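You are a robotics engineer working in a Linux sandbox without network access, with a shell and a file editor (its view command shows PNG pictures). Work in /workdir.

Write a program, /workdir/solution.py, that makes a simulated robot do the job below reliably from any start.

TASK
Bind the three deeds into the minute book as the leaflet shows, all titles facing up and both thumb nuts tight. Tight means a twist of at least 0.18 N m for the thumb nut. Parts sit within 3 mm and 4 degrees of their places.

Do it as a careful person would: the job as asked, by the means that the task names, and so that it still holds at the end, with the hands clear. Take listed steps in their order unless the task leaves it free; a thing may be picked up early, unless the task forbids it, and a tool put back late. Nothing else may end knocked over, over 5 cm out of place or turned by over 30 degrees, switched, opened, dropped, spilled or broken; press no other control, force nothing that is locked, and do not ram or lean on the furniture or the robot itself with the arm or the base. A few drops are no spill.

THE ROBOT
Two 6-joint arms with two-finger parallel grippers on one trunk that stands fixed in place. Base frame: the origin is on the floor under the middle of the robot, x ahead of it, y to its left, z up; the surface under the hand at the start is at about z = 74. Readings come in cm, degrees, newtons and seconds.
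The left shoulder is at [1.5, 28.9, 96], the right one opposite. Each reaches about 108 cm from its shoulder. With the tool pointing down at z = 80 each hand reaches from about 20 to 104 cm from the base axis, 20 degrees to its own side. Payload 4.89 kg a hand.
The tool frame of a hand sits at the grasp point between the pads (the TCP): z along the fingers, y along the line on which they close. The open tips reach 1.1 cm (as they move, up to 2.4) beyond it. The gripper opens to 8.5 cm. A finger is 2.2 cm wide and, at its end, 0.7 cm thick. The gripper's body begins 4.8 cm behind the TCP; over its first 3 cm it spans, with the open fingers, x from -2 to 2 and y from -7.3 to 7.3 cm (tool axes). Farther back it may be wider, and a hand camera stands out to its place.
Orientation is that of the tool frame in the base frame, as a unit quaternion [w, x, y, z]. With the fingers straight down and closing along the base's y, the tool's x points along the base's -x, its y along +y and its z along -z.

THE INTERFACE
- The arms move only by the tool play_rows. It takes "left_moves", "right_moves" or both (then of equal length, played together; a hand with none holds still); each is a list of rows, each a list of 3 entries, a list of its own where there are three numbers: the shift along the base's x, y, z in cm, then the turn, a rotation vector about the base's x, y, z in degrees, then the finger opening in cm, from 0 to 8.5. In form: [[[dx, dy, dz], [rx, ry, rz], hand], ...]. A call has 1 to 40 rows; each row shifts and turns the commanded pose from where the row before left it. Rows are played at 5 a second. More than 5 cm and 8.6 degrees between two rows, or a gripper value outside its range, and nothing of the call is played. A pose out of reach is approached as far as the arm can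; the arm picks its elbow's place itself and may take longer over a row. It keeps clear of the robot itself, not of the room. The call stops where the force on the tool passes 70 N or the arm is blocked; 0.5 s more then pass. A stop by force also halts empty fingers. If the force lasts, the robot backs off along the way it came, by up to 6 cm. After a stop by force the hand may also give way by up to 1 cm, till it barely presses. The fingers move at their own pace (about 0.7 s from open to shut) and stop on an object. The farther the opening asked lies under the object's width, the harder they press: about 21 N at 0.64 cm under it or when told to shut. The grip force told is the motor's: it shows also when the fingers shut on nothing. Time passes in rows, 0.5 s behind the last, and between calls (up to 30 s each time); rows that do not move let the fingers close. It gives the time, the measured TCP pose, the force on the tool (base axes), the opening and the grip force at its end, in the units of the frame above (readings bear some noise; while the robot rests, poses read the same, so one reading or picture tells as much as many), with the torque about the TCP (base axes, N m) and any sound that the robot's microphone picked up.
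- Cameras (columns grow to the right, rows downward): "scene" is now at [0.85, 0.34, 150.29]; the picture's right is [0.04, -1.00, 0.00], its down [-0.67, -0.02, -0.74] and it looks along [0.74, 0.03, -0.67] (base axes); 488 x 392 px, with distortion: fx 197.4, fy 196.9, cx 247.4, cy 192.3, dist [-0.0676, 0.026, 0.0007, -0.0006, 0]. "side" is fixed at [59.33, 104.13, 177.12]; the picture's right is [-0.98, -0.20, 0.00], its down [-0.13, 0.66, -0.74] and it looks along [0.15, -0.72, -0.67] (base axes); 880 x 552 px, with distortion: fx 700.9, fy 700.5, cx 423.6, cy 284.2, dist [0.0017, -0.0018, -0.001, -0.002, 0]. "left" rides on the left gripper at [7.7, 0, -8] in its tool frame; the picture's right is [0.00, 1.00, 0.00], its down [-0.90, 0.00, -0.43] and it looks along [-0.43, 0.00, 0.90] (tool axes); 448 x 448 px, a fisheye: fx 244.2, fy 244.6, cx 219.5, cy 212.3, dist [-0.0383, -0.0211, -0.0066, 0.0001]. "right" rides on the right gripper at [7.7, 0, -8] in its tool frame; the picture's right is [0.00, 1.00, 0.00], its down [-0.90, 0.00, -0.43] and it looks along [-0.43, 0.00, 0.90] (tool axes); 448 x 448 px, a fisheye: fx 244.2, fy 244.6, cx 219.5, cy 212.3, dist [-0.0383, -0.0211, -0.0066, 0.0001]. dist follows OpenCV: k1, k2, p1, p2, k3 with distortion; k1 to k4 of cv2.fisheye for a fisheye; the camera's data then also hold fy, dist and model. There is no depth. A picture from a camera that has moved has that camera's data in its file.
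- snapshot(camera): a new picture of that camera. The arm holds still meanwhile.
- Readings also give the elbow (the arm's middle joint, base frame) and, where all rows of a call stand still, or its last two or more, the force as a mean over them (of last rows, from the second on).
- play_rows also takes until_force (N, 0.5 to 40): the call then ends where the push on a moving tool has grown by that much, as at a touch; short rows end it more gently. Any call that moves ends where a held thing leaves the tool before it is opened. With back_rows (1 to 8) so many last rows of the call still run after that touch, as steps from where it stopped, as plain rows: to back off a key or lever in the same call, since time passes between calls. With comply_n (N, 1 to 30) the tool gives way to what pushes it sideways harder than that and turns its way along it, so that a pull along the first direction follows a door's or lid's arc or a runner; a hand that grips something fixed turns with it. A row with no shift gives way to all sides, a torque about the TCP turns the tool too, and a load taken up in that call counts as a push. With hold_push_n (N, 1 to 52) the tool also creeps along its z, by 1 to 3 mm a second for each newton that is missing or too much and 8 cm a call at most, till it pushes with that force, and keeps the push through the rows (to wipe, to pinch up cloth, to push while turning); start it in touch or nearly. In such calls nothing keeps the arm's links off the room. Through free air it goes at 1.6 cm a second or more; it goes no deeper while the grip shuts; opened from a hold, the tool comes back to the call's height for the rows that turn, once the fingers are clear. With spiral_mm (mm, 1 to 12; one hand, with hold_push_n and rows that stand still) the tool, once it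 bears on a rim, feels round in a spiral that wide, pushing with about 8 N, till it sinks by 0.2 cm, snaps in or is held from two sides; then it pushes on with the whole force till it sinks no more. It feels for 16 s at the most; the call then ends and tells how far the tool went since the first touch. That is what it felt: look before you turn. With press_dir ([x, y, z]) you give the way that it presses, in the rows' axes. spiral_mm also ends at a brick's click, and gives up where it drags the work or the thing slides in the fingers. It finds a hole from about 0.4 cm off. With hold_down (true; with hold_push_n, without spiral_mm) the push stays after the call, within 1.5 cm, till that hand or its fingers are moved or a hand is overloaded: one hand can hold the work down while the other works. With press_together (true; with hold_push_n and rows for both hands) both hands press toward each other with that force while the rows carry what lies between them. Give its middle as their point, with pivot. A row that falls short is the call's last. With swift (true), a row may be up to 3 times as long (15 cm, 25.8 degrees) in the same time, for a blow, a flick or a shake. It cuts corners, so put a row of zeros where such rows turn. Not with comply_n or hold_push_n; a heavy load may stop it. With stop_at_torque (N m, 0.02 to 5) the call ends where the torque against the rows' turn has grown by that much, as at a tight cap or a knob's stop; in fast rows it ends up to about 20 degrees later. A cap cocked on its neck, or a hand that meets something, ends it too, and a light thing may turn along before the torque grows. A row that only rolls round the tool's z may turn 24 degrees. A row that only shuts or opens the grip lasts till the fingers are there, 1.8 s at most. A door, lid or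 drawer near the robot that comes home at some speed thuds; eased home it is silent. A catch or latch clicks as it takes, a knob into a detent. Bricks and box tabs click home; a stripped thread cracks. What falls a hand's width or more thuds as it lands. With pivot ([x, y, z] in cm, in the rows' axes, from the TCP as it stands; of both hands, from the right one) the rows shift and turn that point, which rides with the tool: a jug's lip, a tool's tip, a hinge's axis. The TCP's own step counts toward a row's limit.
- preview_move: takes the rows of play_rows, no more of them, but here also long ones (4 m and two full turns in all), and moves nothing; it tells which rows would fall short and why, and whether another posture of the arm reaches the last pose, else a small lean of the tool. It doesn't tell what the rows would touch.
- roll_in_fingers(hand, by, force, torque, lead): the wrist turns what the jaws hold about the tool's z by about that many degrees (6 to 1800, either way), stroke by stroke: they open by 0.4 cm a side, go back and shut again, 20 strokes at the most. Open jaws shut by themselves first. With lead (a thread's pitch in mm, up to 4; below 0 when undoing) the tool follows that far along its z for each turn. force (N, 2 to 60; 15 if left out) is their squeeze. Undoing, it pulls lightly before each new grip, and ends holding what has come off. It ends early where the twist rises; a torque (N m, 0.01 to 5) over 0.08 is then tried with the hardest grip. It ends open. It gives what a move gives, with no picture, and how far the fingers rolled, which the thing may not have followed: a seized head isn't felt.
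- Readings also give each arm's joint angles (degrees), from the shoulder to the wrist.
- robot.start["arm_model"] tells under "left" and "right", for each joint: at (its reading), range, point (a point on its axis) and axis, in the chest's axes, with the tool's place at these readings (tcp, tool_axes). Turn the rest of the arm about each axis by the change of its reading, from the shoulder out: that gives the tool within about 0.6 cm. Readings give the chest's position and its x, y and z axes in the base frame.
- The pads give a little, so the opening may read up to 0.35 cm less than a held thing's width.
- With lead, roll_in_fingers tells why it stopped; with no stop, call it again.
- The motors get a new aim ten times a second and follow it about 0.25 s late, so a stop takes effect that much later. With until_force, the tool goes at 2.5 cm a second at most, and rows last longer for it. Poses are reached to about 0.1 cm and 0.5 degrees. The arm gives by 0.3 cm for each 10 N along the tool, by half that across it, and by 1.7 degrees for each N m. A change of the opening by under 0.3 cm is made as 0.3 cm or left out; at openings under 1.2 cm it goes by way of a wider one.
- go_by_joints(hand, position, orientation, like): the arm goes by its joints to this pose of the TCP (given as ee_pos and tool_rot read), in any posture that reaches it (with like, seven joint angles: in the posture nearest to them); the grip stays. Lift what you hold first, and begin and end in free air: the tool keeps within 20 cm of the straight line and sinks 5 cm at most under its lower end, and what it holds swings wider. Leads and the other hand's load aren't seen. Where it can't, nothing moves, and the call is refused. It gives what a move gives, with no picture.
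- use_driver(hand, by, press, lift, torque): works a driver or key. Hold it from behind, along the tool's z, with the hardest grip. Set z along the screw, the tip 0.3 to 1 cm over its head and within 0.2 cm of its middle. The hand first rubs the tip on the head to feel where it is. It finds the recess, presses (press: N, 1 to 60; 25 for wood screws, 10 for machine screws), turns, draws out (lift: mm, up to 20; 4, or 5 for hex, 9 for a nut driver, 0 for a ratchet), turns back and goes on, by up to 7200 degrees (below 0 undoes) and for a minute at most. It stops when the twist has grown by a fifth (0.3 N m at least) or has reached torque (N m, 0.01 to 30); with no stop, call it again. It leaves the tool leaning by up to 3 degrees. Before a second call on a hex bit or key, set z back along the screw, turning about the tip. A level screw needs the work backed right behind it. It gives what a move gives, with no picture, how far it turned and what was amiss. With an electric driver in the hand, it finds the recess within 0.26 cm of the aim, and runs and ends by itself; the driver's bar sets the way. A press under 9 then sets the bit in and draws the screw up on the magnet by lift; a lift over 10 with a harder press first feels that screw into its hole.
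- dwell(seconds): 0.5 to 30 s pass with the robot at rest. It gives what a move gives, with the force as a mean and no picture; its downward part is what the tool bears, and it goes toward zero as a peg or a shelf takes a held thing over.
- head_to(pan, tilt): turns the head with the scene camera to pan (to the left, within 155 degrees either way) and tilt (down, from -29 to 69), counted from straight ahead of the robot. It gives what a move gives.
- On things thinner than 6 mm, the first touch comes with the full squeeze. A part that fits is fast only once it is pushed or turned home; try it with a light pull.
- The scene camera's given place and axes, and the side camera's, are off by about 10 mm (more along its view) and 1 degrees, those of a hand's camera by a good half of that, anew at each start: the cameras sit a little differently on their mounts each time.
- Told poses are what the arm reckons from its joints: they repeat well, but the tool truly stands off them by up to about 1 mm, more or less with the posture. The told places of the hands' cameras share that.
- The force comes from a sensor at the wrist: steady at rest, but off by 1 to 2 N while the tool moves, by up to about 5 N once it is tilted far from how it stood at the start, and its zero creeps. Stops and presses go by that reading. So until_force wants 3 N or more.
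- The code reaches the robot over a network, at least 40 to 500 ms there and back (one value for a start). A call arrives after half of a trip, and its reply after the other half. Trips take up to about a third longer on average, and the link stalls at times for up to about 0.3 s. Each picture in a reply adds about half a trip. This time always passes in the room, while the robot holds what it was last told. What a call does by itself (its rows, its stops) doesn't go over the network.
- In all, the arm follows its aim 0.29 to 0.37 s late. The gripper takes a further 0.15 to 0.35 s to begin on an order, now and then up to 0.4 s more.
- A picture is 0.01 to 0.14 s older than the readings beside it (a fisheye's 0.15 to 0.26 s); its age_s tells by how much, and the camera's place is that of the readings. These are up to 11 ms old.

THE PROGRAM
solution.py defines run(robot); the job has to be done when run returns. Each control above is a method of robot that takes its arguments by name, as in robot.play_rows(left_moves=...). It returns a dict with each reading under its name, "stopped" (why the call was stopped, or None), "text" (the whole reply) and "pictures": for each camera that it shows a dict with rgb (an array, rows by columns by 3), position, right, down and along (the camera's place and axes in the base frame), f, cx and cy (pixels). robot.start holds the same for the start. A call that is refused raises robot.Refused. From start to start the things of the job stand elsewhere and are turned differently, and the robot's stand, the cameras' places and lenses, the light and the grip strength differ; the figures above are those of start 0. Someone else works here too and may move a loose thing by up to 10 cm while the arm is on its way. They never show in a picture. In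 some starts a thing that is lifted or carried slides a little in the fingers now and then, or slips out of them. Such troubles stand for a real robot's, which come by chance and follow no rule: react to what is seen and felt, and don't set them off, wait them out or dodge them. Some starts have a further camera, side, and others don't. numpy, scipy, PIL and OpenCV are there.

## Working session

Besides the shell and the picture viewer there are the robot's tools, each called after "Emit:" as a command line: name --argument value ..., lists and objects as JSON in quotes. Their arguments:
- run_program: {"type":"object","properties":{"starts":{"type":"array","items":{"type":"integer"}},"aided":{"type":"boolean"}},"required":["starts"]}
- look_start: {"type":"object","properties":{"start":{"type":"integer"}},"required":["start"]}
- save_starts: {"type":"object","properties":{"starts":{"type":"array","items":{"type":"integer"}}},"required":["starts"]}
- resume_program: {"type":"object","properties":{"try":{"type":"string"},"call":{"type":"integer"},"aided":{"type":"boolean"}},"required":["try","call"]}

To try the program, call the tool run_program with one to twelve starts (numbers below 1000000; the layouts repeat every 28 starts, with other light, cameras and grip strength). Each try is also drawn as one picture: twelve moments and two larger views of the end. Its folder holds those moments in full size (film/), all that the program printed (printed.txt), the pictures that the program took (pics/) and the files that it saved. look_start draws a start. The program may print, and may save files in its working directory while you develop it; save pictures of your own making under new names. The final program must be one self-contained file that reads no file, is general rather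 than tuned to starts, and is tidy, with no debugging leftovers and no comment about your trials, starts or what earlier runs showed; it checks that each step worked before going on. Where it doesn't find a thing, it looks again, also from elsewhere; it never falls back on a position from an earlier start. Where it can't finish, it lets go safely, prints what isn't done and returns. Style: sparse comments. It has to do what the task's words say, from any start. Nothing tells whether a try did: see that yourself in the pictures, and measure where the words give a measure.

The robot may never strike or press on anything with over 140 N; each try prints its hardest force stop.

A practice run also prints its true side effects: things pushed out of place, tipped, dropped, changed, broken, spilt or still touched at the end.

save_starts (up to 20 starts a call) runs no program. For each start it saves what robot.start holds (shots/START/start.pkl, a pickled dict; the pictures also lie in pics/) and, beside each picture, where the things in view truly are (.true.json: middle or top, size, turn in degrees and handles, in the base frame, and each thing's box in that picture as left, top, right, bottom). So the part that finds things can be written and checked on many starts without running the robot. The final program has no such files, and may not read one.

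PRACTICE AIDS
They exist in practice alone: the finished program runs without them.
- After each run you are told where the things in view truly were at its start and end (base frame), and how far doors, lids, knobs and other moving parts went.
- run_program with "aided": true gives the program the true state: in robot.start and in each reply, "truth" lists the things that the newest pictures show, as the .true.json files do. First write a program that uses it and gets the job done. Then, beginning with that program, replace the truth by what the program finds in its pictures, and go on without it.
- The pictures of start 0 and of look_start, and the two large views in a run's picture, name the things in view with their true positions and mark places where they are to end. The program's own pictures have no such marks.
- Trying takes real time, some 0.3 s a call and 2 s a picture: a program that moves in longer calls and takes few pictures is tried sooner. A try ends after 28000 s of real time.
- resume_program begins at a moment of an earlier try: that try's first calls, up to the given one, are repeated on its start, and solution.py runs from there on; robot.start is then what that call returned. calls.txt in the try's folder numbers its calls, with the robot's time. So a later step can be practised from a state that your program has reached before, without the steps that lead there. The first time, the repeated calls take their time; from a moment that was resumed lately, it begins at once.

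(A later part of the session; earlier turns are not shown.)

```bash
cd /workdir; python3 -c "
import json,glob,pickle
for s in range(40):
    th={}
    for f in glob.glob(f'shots/{s}/pics/*.true.json'):
        for t in json.load(open(f))['things']:
            th[(t['name'],tuple(t['centre']))]=t
    d=pickle.load(open(f'shots/{s}/start.pkl','rb'))
    print('==',s,d['left_ee_pos'],d['right_ee_pos'],d['head pan, tilt'],d['chest position'],list(d['pictures']))
    if s<28:
      for k in sorted(th):
        t=th[k]; print('   ',t['name'],t['centre'],t['size'],t['yaw'],t['tilt'],t['foot_top_z'], {a:b for a,b in t.items() if a not in('name','centre','size','yaw','tilt','foot_top_z','box')} or '')
"
```

```text
== 0 [54.97, 11.05, 110.47] [57.11, -35.49, 112.99] [2.1, 42.2] [0.02, -0.01, 95.99] ['scene', 'right', 'left', 'side']
    back board [86.4, 4.0, 81.2] [30.7, 22.0, 4.4] -95.0 0 [79.0, 83.4] 
    blue punched deed [83.0, -23.5, 85.5] [29.7, 21.0, 0.6] 1.0 90 [75.0, 96.0] 
    clamp bar [67.6, 12.8, 74.5] [16.0, 2.0, 1.0] -95.0 0 [74.0, 75.0] 
    green punched deed [82.8, 27.3, 85.5] [29.7, 21.0, 0.6] 175.0 90 [75.0, 96.0] 
    red book cover [83.6, 36.3, 86.0] [30.7, 22.0, 0.4] 175.0 90 [75.0, 97.0] 
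    thumb nut [86.3, 48.9, 74.8] [2.5, 2.5, 1.6] -99.0 0 [74.0, 75.6] 
    thumb nut [88.4, -16.8, 74.8] [2.5, 2.5, 1.6] 90.0 0 [74.0, 75.6] 
    yellow punched deed [83.1, -32.5, 85.5] [29.7, 21.0, 0.6] 1.0 90 [75.0, 96.0] 
== 1 [59.03, 24.24, 108.17] [64.46, -21.47, 103.98] [19.8, 35.6] [-0.01, 0.01, 96.01] ['scene', 'right', 'left', 'side']
    back board [83.2, 19.9, 81.2] [30.7, 22.0, 4.4] -89.0 0 [79.0, 83.4] 
    blue punched deed [83.5, -7.9, 85.5] [29.7, 21.0, 0.6] -3.0 90 [75.0, 96.0] 
    clamp bar [66.1, 20.5, 74.5] [16.0, 2.0, 1.0] 109.0 0 [74.0, 75.0] 
    deed holder [83.3, -12.4, 77.0] [15.0, 24.0, 6.0] -93.0 0 [74.0, 80.0] 
    green punched deed [81.1, 47.9, 85.5] [29.7, 21.0, 0.6] -172.0 90 [75.0, 96.0] 
    red book cover [79.8, 56.9, 86.0] [30.7, 22.0, 0.4] -172.0 90 [75.0, 97.0] 
    thumb nut [71.5, 39.9, 74.8] [2.5, 2.5, 1.6] 42.0 0 [74.0, 75.6] 
    yellow punched deed [83.1, -16.9, 85.5] [29.7, 21.0, 0.6] -3.0 90 [75.0, 96.0] 
== 2 [50.47, 34.0, 108.28] [54.07, -14.72, 105.57] [21.2, 43.4] [0.02, -0.0, 96.0] ['scene', 'right', 'left', 'side']
    back board [79.5, 28.6, 81.2] [30.7, 22.0, 4.4] -89.0 0 [79.0, 83.4] 
    blue punched deed [76.2, 6.1, 85.5] [29.7, 21.0, 0.6] -5.0 90 [75.0, 96.0] 
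    clamp bar [63.9, 30.1, 74.5] [16.0, 2.0, 1.0] -86.0 0 [74.0, 75.0] 
    deed holder [75.8, 1.6, 77.0] [15.0, 24.0, 6.0] -95.0 0 [74.0, 80.0] 
    green punched deed [81.1, 58.4, 85.5] [29.7, 21.0, 0.6] 177.0 90 [75.0, 96.0] 
    red book cover [81.5, 67.4, 86.0] [30.7, 22.0, 0.4] 177.0 90 [75.0, 97.0] 
    thumb nut [58.2, 20.3, 74.8] [2.5, 2.5, 1.6] -66.0 0 [74.0, 75.6] 
    thumb nut [73.7, 48.6, 74.8] [2.5, 2.5, 1.6] -57.0 0 [74.0, 75.6] 
    yellow punched deed [75.4, -2.9, 85.5] [29.7, 21.0, 0.6] -5.0 90 [75.0, 96.0] 
== 3 [52.06, 20.78, 110.52] [62.98, -20.5, 110.75] [9.4, 43.8] [-0.02, -0.02, 95.98] ['scene', 'right', 'left', 'side']
    back board [83.1, 16.4, 81.2] [30.7, 22.0, 4.4] -92.0 0 [79.0, 83.4] 
    blue punched deed [87.1, -13.6, 85.5] [29.7, 21.0, 0.6] -21.0 90 [75.0, 96.0] 
    clamp bar [65.2, 17.5, 74.5] [16.0, 2.0, 1.0] -83.0 0 [74.0, 75.0] 
    deed holder [85.6, -17.9, 77.0] [15.0, 24.0, 6.0] -111.0 0 [74.0, 80.0] 
    green punched deed [87.3, 43.8, 85.5] [29.7, 21.0, 0.6] 177.0 90 [75.0, 96.0] 
    red book cover [87.7, 52.8, 86.0] [30.7, 22.0, 0.4] 177.0 90 [75.0, 97.0] 
    thumb nut [63.7, -0.2, 74.8] [2.5, 2.5, 1.6] 150.0 0 [74.0, 75.6] 
    thumb nut [68.8, 38.7, 74.8] [2.5, 2.5, 1.6] -128.0 0 [74.0, 75.6] 
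    yellow punched deed [84.0, -22.1, 85.5] [29.7, 21.0, 0.6] -21.0 90 [75.0, 96.0] 
== 4 [58.28, 17.0, 111.01] [50.61, -31.24, 109.34] [5.4, 43.0] [-0.02, -0.01, 96.0] ['scene', 'right', 'left', 'side']
    back board [81.3, 6.2, 81.2] [30.7, 22.0, 4.4] -95.0 0 [79.0, 83.4] 
    blue punched deed [76.7, -22.5, 85.5] [29.7, 21.0, 0.6] -10.0 90 [75.0, 96.0] 
    clamp bar [64.6, 4.0, 74.5] [16.0, 2.0, 1.0] -103.0 0 [74.0, 75.0] 
    deed holder [75.9, -27.0, 77.0] [15.0, 24.0, 6.0] -100.0 0 [74.0, 80.0] 
    green punched deed [91.4, 35.1, 85.5] [29.7, 21.0, 0.6] -174.0 90 [75.0, 96.0] 
    red book cover [90.5, 44.1, 86.0] [30.7, 22.0, 0.4] -174.0 90 [75.0, 97.0] 
    thumb nut [66.8, -12.1, 74.8] [2.5, 2.5, 1.6] 152.0 0 [74.0, 75.6] 
    thumb nut [72.3, 27.5, 74.8] [2.5, 2.5, 1.6] -111.0 0 [74.0, 75.6] 
    yellow punched deed [75.1, -31.4, 85.5] [29.7, 21.0, 0.6] -10.0 90 [75.0, 96.0] 
== 5 [68.85, 33.58, 105.73] [52.34, -20.03, 107.9] [17.5, 44.4] [0.0, -0.0, 95.98] ['scene', 'right', 'left', 'side']
    back board [88.9, 24.2, 81.2] [30.7, 22.0, 4.4] -86.0 0 [79.0, 83.4] 
    blue punched deed [88.6, -4.3, 85.5] [29.7, 21.0, 0.6] 3.0 90 [75.0, 96.0] 
    clamp bar [72.2, 26.6, 74.5] [16.0, 2.0, 1.0] -60.0 0 [74.0, 75.0] 
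    deed holder [86.7, 55.7, 77.0] [15.0, 24.0, 6.0] -97.0 0 [74.0, 80.0] 
    green punched deed [86.1, 51.2, 85.5] [29.7, 21.0, 0.6] 173.0 90 [75.0, 96.0] 
    red book cover [87.3, 60.2, 86.0] [30.7, 22.0, 0.4] 173.0 90 [75.0, 97.0] 
    thumb nut [67.3, 50.2, 74.8] [2.5, 2.5, 1.6] -144.0 0 [74.0, 75.6] 
    thumb nut [89.6, 4.0, 74.8] [2.5, 2.5, 1.6] 20.0 0 [74.0, 75.6] 
    yellow punched deed [89.1, -13.3, 85.5] [29.7, 21.0, 0.6] 3.0 90 [75.0, 96.0] 
== 6 [64.25, 32.81, 111.28] [56.85, -27.73, 108.74] [7.3, 41.4] [-0.02, -0.01, 96.01] ['scene', 'right', 'left', 'side']
    back board [85.3, 16.3, 81.2] [30.7, 22.0, 4.4] -95.0 0 [79.0, 83.4] 
    blue punched deed [78.3, -13.3, 85.5] [29.7, 21.0, 0.6] 5.0 90 [75.0, 96.0] 
    clamp bar [67.1, 13.8, 74.5] [16.0, 2.0, 1.0] 74.0 0 [74.0, 75.0] 
    deed holder [78.7, -17.8, 77.0] [15.0, 24.0, 6.0] -85.0 0 [74.0, 80.0] 
    deed holder [83.8, 42.8, 77.0] [15.0, 24.0, 6.0] -92.0 0 [74.0, 80.0] 
    green punched deed [83.7, 38.3, 85.5] [29.7, 21.0, 0.6] 178.0 90 [75.0, 96.0] 
    red book cover [84.0, 47.3, 86.0] [30.7, 22.0, 0.4] 178.0 90 [75.0, 97.0] 
    thumb nut [70.7, 31.2, 74.8] [2.5, 2.5, 1.6] 92.0 0 [74.0, 75.6] 
    thumb nut [83.5, -5.2, 74.8] [2.5, 2.5, 1.6] -78.0 0 [74.0, 75.6] 
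    yellow punched deed [79.1, -22.2, 85.5] [29.7, 21.0, 0.6] 5.0 90 [75.0, 96.0] 
== 7 [37.24, 63.74, 105.07] [64.77, -22.64, 105.93] [9.5, 45.7] [0.01, 0.0, 96.01] ['scene', 'right', 'left', 'side']
    blue punched deed [78.1, -9.2, 85.5] [29.7, 21.0, 0.6] 16.0 90 [75.0, 96.0] 
    clamp bar [69.2, 24.6, 74.5] [16.0, 2.0, 1.0] -116.0 0 [74.0, 75.0] 
    deed holder [79.3, -13.5, 77.0] [15.0, 24.0, 6.0] -74.0 0 [74.0, 80.0] 
    green punched deed [85.0, 45.9, 85.5] [29.7, 21.0, 0.6] 177.0 90 [75.0, 96.0] 
    red book cover [85.4, 54.9, 86.0] [30.7, 22.0, 0.4] 177.0 90 [75.0, 97.0] 
    thumb nut [68.4, 8.2, 74.8] [2.5, 2.5, 1.6] -100.0 0 [74.0, 75.6] 
    thumb nut [95.4, 63.7, 74.8] [2.5, 2.5, 1.6] -44.0 0 [74.0, 75.6] 
    yellow punched deed [80.6, -17.8, 85.5] [29.7, 21.0, 0.6] 16.0 90 [75.0, 96.0] 
== 8 [68.09, 42.5, 104.29] [53.52, -16.55, 110.28] [23.2, 44.5] [-0.01, 0.03, 95.99] ['scene', 'right', 'left', 'side']
    back board [79.0, 29.4, 81.2] [30.7, 22.0, 4.4] -87.0 0 [79.0, 83.4] 
    blue punched deed [85.8, 0.6, 85.5] [29.7, 21.0, 0.6] 4.0 90 [75.0, 96.0] 
    clamp bar [61.4, 23.4, 74.5] [16.0, 2.0, 1.0] -76.0 0 [74.0, 75.0] 
    deed holder [78.6, 59.6, 77.0] [15.0, 24.0, 6.0] -71.0 0 [74.0, 80.0] 
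    green punched deed [80.1, 55.3, 85.5] [29.7, 21.0, 0.6] -161.0 90 [75.0, 96.0] 
    red book cover [77.2, 63.9, 86.0] [30.7, 22.0, 0.4] -161.0 90 [75.0, 97.0] 
    thumb nut [61.0, 50.8, 74.8] [2.5, 2.5, 1.6] 14.0 0 [74.0, 75.6] 
    thumb nut [67.9, -0.7, 74.8] [2.5, 2.5, 1.6] -16.0 0 [74.0, 75.6] 
    yellow punched deed [86.4, -8.4, 85.5] [29.7, 21.0, 0.6] 4.0 90 [75.0, 96.0] 
== 9 [57.5, 22.84, 105.6] [64.15, -17.04, 105.04] [9.3, 41.2] [-0.01, -0.0, 96.01] ['scene', 'right', 'left', 'side']
    back board [84.1, 25.1, 81.2] [30.7, 22.0, 4.4] -91.0 0 [79.0, 83.4] 
    blue punched deed [80.0, -5.5, 85.5] [29.7, 21.0, 0.6] -16.0 90 [75.0, 96.0] 
    clamp bar [68.5, 19.9, 74.5] [16.0, 2.0, 1.0] 95.0 0 [74.0, 75.0] 
    deed holder [78.8, -9.9, 77.0] [15.0, 24.0, 6.0] -106.0 0 [74.0, 80.0] 
    green punched deed [91.5, 54.7, 85.5] [29.7, 21.0, 0.6] 165.0 90 [75.0, 96.0] 
    red book cover [93.9, 63.4, 86.0] [30.7, 22.0, 0.4] 165.0 90 [75.0, 97.0] 
    thumb nut [66.7, 6.6, 74.8] [2.5, 2.5, 1.6] 17.0 0 [74.0, 75.6] 
    thumb nut [88.6, 4.5, 74.8] [2.5, 2.5, 1.6] 20.0 0 [74.0, 75.6] 
    yellow punched deed [77.6, -14.2, 85.5] [29.7, 21.0, 0.6] -16.0 90 [75.0, 96.0] 
== 10 [55.48, 27.02, 106.17] [54.2, -14.48, 111.78] [16.1, 41.6] [-0.01, 0.01, 96.0] ['scene', 'right', 'left', 'side']
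    back board [83.4, 23.6, 81.2] [30.7, 22.0, 4.4] -89.0 0 [79.0, 83.4] 
    blue punched deed [88.3, -5.1, 85.5] [29.7, 21.0, 0.6] -9.0 90 [75.0, 96.0] 
    clamp bar [66.3, 12.0, 74.5] [16.0, 2.0, 1.0] -97.0 0 [74.0, 75.0] 
    green punched deed [80.5, 52.6, 85.5] [29.7, 21.0, 0.6] 159.0 90 [75.0, 96.0] 
    red book cover [83.7, 61.0, 86.0] [30.7, 22.0, 0.4] 159.0 90 [75.0, 97.0] 
    thumb nut [66.1, 34.6, 74.8] [2.5, 2.5, 1.6] -37.0 0 [74.0, 75.6] 
    thumb nut [87.2, 4.0, 74.8] [2.5, 2.5, 1.6] -78.0 0 [74.0, 75.6] 
    yellow punched deed [86.9, -14.0, 85.5] [29.7, 21.0, 0.6] -9.0 90 [75.0, 96.0] 
== 11 [42.16, 59.6, 103.55] [50.38, -24.53, 109.81] [9.5, 32.2] [-0.01, -0.01, 96.01] ['scene', 'right', 'left', 'side']
    blue punched deed [84.2, -16.3, 85.5] [29.7, 21.0, 0.6] 7.0 90 [75.0, 96.0] 
    clamp bar [71.1, 17.0, 74.5] [16.0, 2.0, 1.0] -92.0 0 [74.0, 75.0] 
    green punched deed [90.5, 40.6, 85.5] [29.7, 21.0, 0.6] 172.0 90 [75.0, 96.0] 
    red book cover [91.8, 49.5, 86.0] [30.7, 22.0, 0.4] 172.0 90 [75.0, 97.0] 
    thumb nut [75.5, -7.3, 74.8] [2.5, 2.5, 1.6] 3.0 0 [74.0, 75.6] 
    thumb nut [83.5, 33.9, 74.8] [2.5, 2.5, 1.6] 72.0 0 [74.0, 75.6] 
    yellow punched deed [85.4, -25.3, 85.5] [29.7, 21.0, 0.6] 7.0 90 [75.0, 96.0] 
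== 12 [42.58, 56.37, 112.69] [63.77, -41.79, 111.01] [2.1, 42.7] [0.01, 0.0, 96.0] ['scene', 'right', 'left', 'side']
    blue punched deed [76.1, -24.4, 85.5] [29.7, 21.0, 0.6] -14.0 90 [75.0, 96.0] 
    clamp bar [67.4, 8.2, 74.5] [16.0, 2.0, 1.0] 78.0 0 [74.0, 75.0] 
    deed holder [75.0, -28.8, 77.0] [15.0, 24.0, 6.0] -104.0 0 [74.0, 80.0] 
    green punched deed [85.5, 30.0, 85.5] [29.7, 21.0, 0.6] 171.0 90 [75.0, 96.0] 
    red book cover [86.9, 38.9, 86.0] [30.7, 22.0, 0.4] 171.0 90 [75.0, 97.0] 
    thumb nut [66.5, -4.3, 74.8] [2.5, 2.5, 1.6] 148.0 0 [74.0, 75.6] 
    thumb nut [69.3, 25.8, 74.8] [2.5, 2.5, 1.6] 93.0 0 [74.0, 75.6] 
    yellow punched deed [73.9, -33.2, 85.5] [29.7, 21.0, 0.6] -14.0 90 [75.0, 96.0] 
== 13 [60.86, 30.56, 104.21] [53.18, -17.83, 111.77] [16.2, 43.1] [0.02, 0.0, 95.99] ['scene', 'right', 'left', 'side']
    back board [82.2, 23.6, 81.2] [30.7, 22.0, 4.4] -92.0 0 [79.0, 83.4] 
    blue punched deed [81.6, -4.0, 85.5] [29.7, 21.0, 0.6] -16.0 90 [75.0, 96.0] 
    clamp bar [66.5, 24.4, 74.5] [16.0, 2.0, 1.0] -87.0 0 [74.0, 75.0] 
    deed holder [81.7, 58.0, 77.0] [15.0, 24.0, 6.0] -109.0 0 [74.0, 80.0] 
    green punched deed [80.2, 53.7, 85.5] [29.7, 21.0, 0.6] 161.0 90 [75.0, 96.0] 
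    red book cover [83.2, 62.2, 86.0] [30.7, 22.0, 0.4] 161.0 90 [75.0, 97.0] 
    thumb nut [63.3, 9.5, 74.8] [2.5, 2.5, 1.6] 43.0 0 [74.0, 75.6] 
    thumb nut [73.7, 43.8, 74.8] [2.5, 2.5, 1.6] 101.0 0 [74.0, 75.6] 
    yellow punched deed [79.2, -12.7, 85.5] [29.7, 21.0, 0.6] -16.0 90 [75.0, 96.0] 
== 14 [52.58, 19.52, 105.54] [60.35, -34.06, 108.76] [8.3, 43.2] [-0.0, -0.01, 96.01] ['scene', 'right', 'left', 'side']
    back board [79.2, 19.7, 81.2] [30.7, 22.0, 4.4] -84.0 0 [79.0, 83.4] 
    blue punched deed [76.9, -4.3, 85.5] [29.7, 21.0, 0.6] 2.0 90 [75.0, 96.0] 
    clamp bar [62.2, 17.9, 74.5] [16.0, 2.0, 1.0] -71.0 0 [74.0, 75.0] 
    deed holder [77.1, -8.8, 77.0] [15.0, 24.0, 6.0] -88.0 0 [74.0, 80.0] 
    green punched deed [78.7, 42.4, 85.5] [29.7, 21.0, 0.6] -175.0 90 [75.0, 96.0] 
    red book cover [77.8, 51.4, 86.0] [30.7, 22.0, 0.4] -175.0 90 [75.0, 97.0] 
    thumb nut [58.2, 45.7, 74.8] [2.5, 2.5, 1.6] 16.0 0 [74.0, 75.6] 
    thumb nut [75.0, -26.9, 74.8] [2.5, 2.5, 1.6] 167.0 0 [74.0, 75.6] 
    yellow punched deed [77.2, -13.3, 85.5] [29.7, 21.0, 0.6] 2.0 90 [75.0, 96.0] 
== 15 [58.03, 17.75, 108.02] [50.59, -24.07, 110.25] [9.8, 43.3] [0.0, -0.0, 96.01] ['scene', 'right', 'left', 'side']
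    back board [82.8, 12.1, 81.2] [30.7, 22.0, 4.4] -89.0 0 [79.0, 83.4] 
    blue punched deed [91.8, -15.2, 85.5] [29.7, 21.0, 0.6] -7.0 90 [75.0, 96.0] 
    clamp bar [67.6, 23.5, 74.5] [16.0, 2.0, 1.0] -77.0 0 [74.0, 75.0] 
    green punched deed [78.1, 41.9, 85.5] [29.7, 21.0, 0.6] 168.0 90 [75.0, 96.0] 
    red book cover [79.9, 50.7, 86.0] [30.7, 22.0, 0.4] 168.0 90 [75.0, 97.0] 
    thumb nut [65.1, -3.7, 74.8] [2.5, 2.5, 1.6] -122.0 0 [74.0, 75.6] 
    thumb nut [86.1, -6.9, 74.8] [2.5, 2.5, 1.6] -106.0 0 [74.0, 75.6] 
    yellow punched deed [90.7, -24.2, 85.5] [29.7, 21.0, 0.6] -7.0 90 [75.0, 96.0] 
== 16 [63.65, 20.47, 108.22] [52.57, -19.51, 111.39] [5.9, 40.1] [0.0, -0.01, 96.01] ['scene', 'right', 'left', 'side']
    back board [89.5, 17.2, 81.2] [30.7, 22.0, 4.4] -94.0 0 [79.0, 83.4] 
    blue punched deed [84.9, -11.8, 85.5] [29.7, 21.0, 0.6] 20.0 90 [75.0, 96.0] 
    clamp bar [72.7, 13.8, 74.5] [16.0, 2.0, 1.0] -101.0 0 [74.0, 75.0] 
    green punched deed [93.6, 44.3, 85.5] [29.7, 21.0, 0.6] 167.0 90 [75.0, 96.0] 
    red book cover [95.5, 53.1, 86.0] [30.7, 22.0, 0.4] 167.0 90 [75.0, 97.0] 
    thumb nut [70.0, 2.4, 74.8] [2.5, 2.5, 1.6] -180.0 0 [74.0, 75.6] 
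    thumb nut [75.5, 34.6, 74.8] [2.5, 2.5, 1.6] 161.0 0 [74.0, 75.6] 
    yellow punched deed [88.0, -20.3, 85.5] [29.7, 21.0, 0.6] 20.0 90 [75.0, 96.0] 
== 17 [54.29, 14.22, 104.42] [65.48, -37.29, 112.18] [7.6, 40.6] [-0.0, -0.0, 96.0] ['scene', 'right', 'left', 'side']
    back board [82.5, 3.8, 81.2] [30.7, 22.0, 4.4] -94.0 0 [79.0, 83.4] 
    blue punched deed [87.9, -24.9, 85.5] [29.7, 21.0, 0.6] 6.0 90 [75.0, 96.0] 
    clamp bar [72.4, 23.4, 74.5] [16.0, 2.0, 1.0] 179.0 0 [74.0, 75.0] 
    deed holder [88.4, -29.3, 77.0] [15.0, 24.0, 6.0] -84.0 0 [74.0, 80.0] 
    green punched deed [84.6, 30.2, 85.5] [29.7, 21.0, 0.6] -177.0 90 [75.0, 96.0] 
    red book cover [84.1, 39.2, 86.0] [30.7, 22.0, 0.4] -177.0 90 [75.0, 97.0] 
    thumb nut [66.0, -4.2, 74.8] [2.5, 2.5, 1.6] -107.0 0 [74.0, 75.6] 
    thumb nut [66.4, 11.0, 74.8] [2.5, 2.5, 1.6] 140.0 0 [74.0, 75.6] 
    yellow punched deed [88.9, -33.8, 85.5] [29.7, 21.0, 0.6] 6.0 90 [75.0, 96.0] 
== 18 [49.8, 25.72, 111.24] [63.87, -19.64, 107.52] [16.4, 42.7] [-0.0, 0.01, 96.0] ['scene', 'right', 'left', 'side']
    blue punched deed [88.6, -5.5, 85.5] [29.7, 21.0, 0.6] -11.0 90 [75.0, 96.0] 
    clamp bar [71.2, 12.8, 74.5] [16.0, 2.0, 1.0] -112.0 0 [74.0, 75.0] 
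    deed holder [87.7, -10.0, 77.0] [15.0, 24.0, 6.0] -101.0 0 [74.0, 80.0] 
    green punched deed [83.0, 55.0, 85.5] [29.7, 21.0, 0.6] 172.0 90 [75.0, 96.0] 
    red book cover [84.3, 63.9, 86.0] [30.7, 22.0, 0.4] 172.0 90 [75.0, 97.0] 
    thumb nut [85.0, 3.6, 74.8] [2.5, 2.5, 1.6] 84.0 0 [74.0, 75.6] 
    thumb nut [93.2, 46.0, 74.8] [2.5, 2.5, 1.6] -63.0 0 [74.0, 75.6] 
    yellow punched deed [86.8, -14.4, 85.5] [29.7, 21.0, 0.6] -11.0 90 [75.0, 96.0] 
== 19 [38.43, 66.61, 105.94] [55.23, -9.43, 112.78] [17.7, 41.5] [-0.02, 0.0, 96.01] ['scene', 'right', 'left', 'side']
    blue punched deed [82.1, -2.3, 85.5] [29.7, 21.0, 0.6] 15.0 90 [75.0, 96.0] 
    clamp bar [66.4, 33.4, 74.5] [16.0, 2.0, 1.0] 90.0 0 [74.0, 75.0] 
    green punched deed [79.9, 55.9, 85.5] [29.7, 21.0, 0.6] -165.0 90 [75.0, 96.0] 
    red book cover [77.6, 64.6, 86.0] [30.7, 22.0, 0.4] -165.0 90 [75.0, 97.0] 
    thumb nut [61.4, 37.3, 74.8] [2.5, 2.5, 1.6] -175.0 0 [74.0, 75.6] 
    thumb nut [64.5, 13.3, 74.8] [2.5, 2.5, 1.6] 42.0 0 [74.0, 75.6] 
    yellow punched deed [84.5, -11.0, 85.5] [29.7, 21.0, 0.6] 15.0 90 [75.0, 96.0] 
== 20 [51.17, 22.89, 112.96] [53.21, -17.51, 110.41] [16.5, 42.8] [-0.01, -0.01, 96.01] ['scene', 'right', 'left', 'side']
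    blue punched deed [85.1, -3.6, 85.5] [29.7, 21.0, 0.6] -6.0 90 [75.0, 96.0] 
    clamp bar [66.0, 31.1, 74.5] [16.0, 2.0, 1.0] 93.0 0 [74.0, 75.0] 
    green punched deed [84.0, 55.0, 85.5] [29.7, 21.0, 0.6] -168.0 90 [75.0, 96.0] 
    red book cover [82.0, 63.8, 86.0] [30.7, 22.0, 0.4] -168.0 90 [75.0, 97.0] 
    thumb nut [66.8, 45.0, 74.8] [2.5, 2.5, 1.6] -85.0 0 [74.0, 75.6] 
    thumb nut [79.5, -20.3, 74.8] [2.5, 2.5, 1.6] 151.0 0 [74.0, 75.6] 
    yellow punched deed [84.1, -12.6, 85.5] [29.7, 21.0, 0.6] -6.0 90 [75.0, 96.0] 
== 21 [58.89, 32.64, 109.33] [50.03, -25.3, 111.57] [10.8, 41.6] [0.01, -0.01, 96.01] ['scene', 'right', 'left', 'side']
    back board [81.1, 17.8, 81.2] [30.7, 22.0, 4.4] -84.0 0 [79.0, 83.4] 
    blue punched deed [80.6, -10.3, 85.5] [29.7, 21.0, 0.6] 2.0 90 [75.0, 96.0] 
    clamp bar [63.0, 18.9, 74.5] [16.0, 2.0, 1.0] 75.0 0 [74.0, 75.0] 
    deed holder [79.2, 51.8, 77.0] [15.0, 24.0, 6.0] -86.0 0 [74.0, 80.0] 
    green punched deed [79.6, 47.3, 85.5] [29.7, 21.0, 0.6] -176.0 90 [75.0, 96.0] 
    red book cover [78.9, 56.3, 86.0] [30.7, 22.0, 0.4] -176.0 90 [75.0, 97.0] 
    thumb nut [63.3, 35.3, 74.8] [2.5, 2.5, 1.6] -79.0 0 [74.0, 75.6] 
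    thumb nut [65.2, -3.3, 74.8] [2.5, 2.5, 1.6] -50.0 0 [74.0, 75.6] 
    yellow punched deed [81.0, -19.3, 85.5] [29.7, 21.0, 0.6] 2.0 90 [75.0, 96.0] 
== 22 [63.39, 26.38, 111.69] [53.02, -18.11, 103.56] [10.6, 41.2] [-0.01, -0.0, 96.01] ['scene', 'right', 'left', 'side']
    back board [87.9, 15.9, 81.2] [30.7, 22.0, 4.4] -95.0 0 [79.0, 83.4] 
    blue punched deed [86.9, -10.3, 85.5] [29.7, 21.0, 0.6] -1.0 90 [75.0, 96.0] 
    clamp bar [72.0, 9.0, 74.5] [16.0, 2.0, 1.0] -99.0 0 [74.0, 75.0] 
    deed holder [86.8, -14.8, 77.0] [15.0, 24.0, 6.0] -91.0 0 [74.0, 80.0] 
    green punched deed [92.3, 43.4, 85.5] [29.7, 21.0, 0.6] 178.0 90 [75.0, 96.0] 
    red book cover [92.7, 52.4, 86.0] [30.7, 22.0, 0.4] 178.0 90 [75.0, 97.0] 
    thumb nut [66.8, 5.8, 74.8] [2.5, 2.5, 1.6] -41.0 0 [74.0, 75.6] 
    thumb nut [71.6, 38.3, 74.8] [2.5, 2.5, 1.6] 90.0 0 [74.0, 75.6] 
    yellow punched deed [86.8, -19.3, 85.5] [29.7, 21.0, 0.6] -1.0 90 [75.0, 96.0] 
== 23 [53.32, 17.33, 111.37] [55.28, -27.77, 104.94] [19.9, 32.8] [0.0, 0.01, 96.01] ['scene', 'right', 'left', 'side']
    back board [83.6, 17.7, 81.2] [30.7, 22.0, 4.4] -91.0 0 [79.0, 83.4] 
    blue punched deed [87.3, -11.3, 85.5] [29.7, 21.0, 0.6] -7.0 90 [75.0, 96.0] 
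    clamp bar [66.6, 2.2, 74.5] [16.0, 2.0, 1.0] -114.0 0 [74.0, 75.0] 
    deed holder [86.8, -15.8, 77.0] [15.0, 24.0, 6.0] -97.0 0 [74.0, 80.0] 
    green punched deed [88.1, 47.2, 85.5] [29.7, 21.0, 0.6] -177.0 90 [75.0, 96.0] 
    red book cover [87.7, 56.2, 86.0] [30.7, 22.0, 0.4] -177.0 90 [75.0, 97.0] 
    thumb nut [71.6, 38.7, 74.8] [2.5, 2.5, 1.6] 83.0 0 [74.0, 75.6] 
    thumb nut [84.2, -4.0, 74.8] [2.5, 2.5, 1.6] -79.0 0 [74.0, 75.6] 
    yellow punched deed [86.3, -20.3, 85.5] [29.7, 21.0, 0.6] -7.0 90 [75.0, 96.0] 
== 24 [54.71, 12.12, 102.68] [64.77, -33.01, 110.25] [7.1, 42.9] [-0.0, -0.01, 95.99] ['scene', 'right', 'left', 'side']
    back board [85.3, 11.6, 81.2] [30.7, 22.0, 4.4] -90.0 0 [79.0, 83.4] 
    blue punched deed [86.2, -12.2, 85.5] [29.7, 21.0, 0.6] -3.0 90 [75.0, 96.0] 
    clamp bar [68.4, 2.7, 74.5] [16.0, 2.0, 1.0] -77.0 0 [74.0, 75.0] 
    deed holder [85.9, -16.7, 77.0] [15.0, 24.0, 6.0] -93.0 0 [74.0, 80.0] 
    green punched deed [79.7, 40.4, 85.5] [29.7, 21.0, 0.6] 167.0 90 [75.0, 96.0] 
    red book cover [81.7, 49.2, 86.0] [30.7, 22.0, 0.4] 167.0 90 [75.0, 97.0] 
    thumb nut [72.5, 31.2, 74.8] [2.5, 2.5, 1.6] 101.0 0 [74.0, 75.6] 
    thumb nut [91.4, -34.6, 74.8] [2.5, 2.5, 1.6] 110.0 0 [74.0, 75.6] 
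    yellow punched deed [85.7, -21.2, 85.5] [29.7, 21.0, 0.6] -3.0 90 [75.0, 96.0] 
== 25 [52.86, 18.54, 112.75] [60.08, -40.15, 111.86] [-0.7, 44.8] [0.0, -0.01, 95.99] ['scene', 'right', 'left', 'side']
    blue punched deed [81.9, -28.5, 85.5] [29.7, 21.0, 0.6] 17.0 90 [75.0, 96.0] 
    clamp bar [66.3, 17.6, 74.5] [16.0, 2.0, 1.0] 102.0 0 [74.0, 75.0] 
    deed holder [83.2, -32.9, 77.0] [15.0, 24.0, 6.0] -73.0 0 [74.0, 80.0] 
    green punched deed [85.6, 30.5, 85.5] [29.7, 21.0, 0.6] 164.0 90 [75.0, 96.0] 
    red book cover [88.0, 39.1, 86.0] [30.7, 22.0, 0.4] 164.0 90 [75.0, 97.0] 
    thumb nut [79.2, 22.6, 74.8] [2.5, 2.5, 1.6] -27.0 0 [74.0, 75.6] 
    thumb nut [80.5, -17.4, 74.8] [2.5, 2.5, 1.6] -160.0 0 [74.0, 75.6] 
    yellow punched deed [84.5, -37.2, 85.5] [29.7, 21.0, 0.6] 17.0 90 [75.0, 96.0] 
== 26 [54.8, 11.7, 107.07] [58.51, -29.2, 107.92] [-0.9, 32.5] [0.01, 0.01, 95.99] ['scene', 'right', 'left', 'side']
    back board [82.3, 5.5, 81.2] [30.7, 22.0, 4.4] -96.0 0 [79.0, 83.4] 
    blue punched deed [75.0, -19.9, 85.5] [29.7, 21.0, 0.6] -6.0 90 [75.0, 96.0] 
    clamp bar [66.0, 6.2, 74.5] [16.0, 2.0, 1.0] 77.0 0 [74.0, 75.0] 
    deed holder [74.5, -24.4, 77.0] [15.0, 24.0, 6.0] -96.0 0 [74.0, 80.0] 
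    green punched deed [91.2, 34.0, 85.5] [29.7, 21.0, 0.6] 180.0 90 [75.0, 96.0] 
    red book cover [91.3, 43.0, 86.0] [30.7, 22.0, 0.4] 180.0 90 [75.0, 97.0] 
    thumb nut [63.5, -5.4, 74.8] [2.5, 2.5, 1.6] 174.0 0 [74.0, 75.6] 
    thumb nut [89.2, 25.5, 74.8] [2.5, 2.5, 1.6] -80.0 0 [74.0, 75.6] 
    yellow punched deed [74.1, -28.9, 85.5] [29.7, 21.0, 0.6] -6.0 90 [75.0, 96.0] 
== 27 [59.52, 20.09, 107.35] [51.48, -22.34, 110.82] [7.1, 42.4] [0.0, -0.01, 96.0] ['scene', 'right', 'left', 'side']
    back board [86.7, 14.2, 81.2] [30.7, 22.0, 4.4] -89.0 0 [79.0, 83.4] 
    blue punched deed [91.5, -15.6, 85.5] [29.7, 21.0, 0.6] 13.0 90 [75.0, 96.0] 
    clamp bar [71.6, 12.5, 74.5] [16.0, 2.0, 1.0] -89.0 0 [74.0, 75.0] 
    deed holder [82.3, 41.6, 77.0] [15.0, 24.0, 6.0] -78.0 0 [74.0, 80.0] 
    green punched deed [83.3, 37.3, 85.5] [29.7, 21.0, 0.6] -168.0 90 [75.0, 96.0] 
    red book cover [81.3, 46.0, 86.0] [30.7, 22.0, 0.4] -168.0 90 [75.0, 97.0] 
    thumb nut [67.3, 3.2, 74.8] [2.5, 2.5, 1.6] -59.0 0 [74.0, 75.6] 
    thumb nut [67.3, 12.1, 74.8] [2.5, 2.5, 1.6] -91.0 0 [74.0, 75.6] 
    yellow punched deed [93.6, -24.4, 85.5] [29.7, 21.0, 0.6] 13.0 90 [75.0, 96.0] 
== 28 [41.92, 56.62, 112.55] [51.14, -34.38, 102.42] [-2.3, 41.7] [0.0, -0.01, 95.99] ['scene', 'right', 'left', 'side']
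== 29 [52.01, 20.81, 106.28] [55.96, -26.89, 112.17] [15.5, 43.5] [-0.01, 0.0, 96.0] ['scene', 'right', 'left', 'side']
== 30 [64.54, 44.24, 109.51] [55.22, -9.45, 112.16] [20.8, 42.8] [0.02, 0.01, 95.99] ['scene', 'right', 'left', 'side']
== 31 [68.14, 34.35, 105.8] [64.54, -22.61, 102.39] [6.2, 41.2] [0.0, -0.01, 95.99] ['scene', 'right', 'left', 'side']
== 32 [43.17, 55.82, 112.52] [51.51, -39.2, 110.55] [3.3, 41.9] [-0.0, 0.01, 96.0] ['scene', 'right', 'left', 'side']
== 33 [51.23, 22.52, 112.64] [62.77, -20.45, 102.48] [16.1, 40.7] [0.01, 0.01, 95.99] ['scene', 'right', 'left', 'side']
== 34 [41.87, 60.28, 107.89] [50.11, -25.28, 109.54] [8.9, 42.7] [0.01, -0.01, 96.0] ['scene', 'right', 'left', 'side']
== 35 [63.95, 26.23, 111.58] [55.58, -23.67, 112.02] [9.5, 41.5] [-0.01, 0.0, 96.02] ['scene', 'right', 'left', 'side']
== 36 [53.3, 31.53, 111.12] [55.78, -22.0, 108.21] [20.7, 43.1] [0.01, 0.01, 96.02] ['scene', 'right', 'left', 'side']
== 37 [36.72, 63.98, 108.66] [53.16, -17.69, 109.8] [13.3, 40.6] [-0.0, 0.0, 96.0] ['scene', 'right', 'left', 'side']
== 38 [52.33, 20.1, 109.59] [50.61, -23.99, 108.08] [12.6, 40.3] [-0.0, 0.0, 96.0] ['scene', 'right', 'left', 'side']
== 39 [59.61, 21.7, 113.2] [62.33, -36.93, 104.48] [5.6, 42.0] [0.01, -0.02, 96.01] ['scene', 'right', 'left', 'side']
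```

```bash
cd /workdir; mkdir -p w; python3 -c "
import cv2,numpy as np
ims=[]
for s in range(28):
    im=cv2.imread(f'shots/{s}/pics/000_scene.png')
    cv2.putText(im,str(s),(5,25),0,0.8,(0,0,255),2)
    ims.append(cv2.resize(im[40:300,60:430],(555,390),interpolation=cv2.INTER_CUBIC))
    cv2.putText(ims[-1],str(s),(5,25),0,0.8,(0,0,255),2)
for k in range(3):
    sub=ims[k*9:(k+1)*9]
    cv2.imwrite(f'w/m{k}.png',np.vstack([np.hstack(sub[i*3:i*3+3]) for i in range(3)]))
im=cv2.imread('shots/0/pics/000_side.png')
cv2.imwrite('w/a.png',cv2.resize(im[120:540,100:540],None,fx=3,fy=3,interpolation=cv2.INTER_CUBIC))
"
```

```text
(no output)
```

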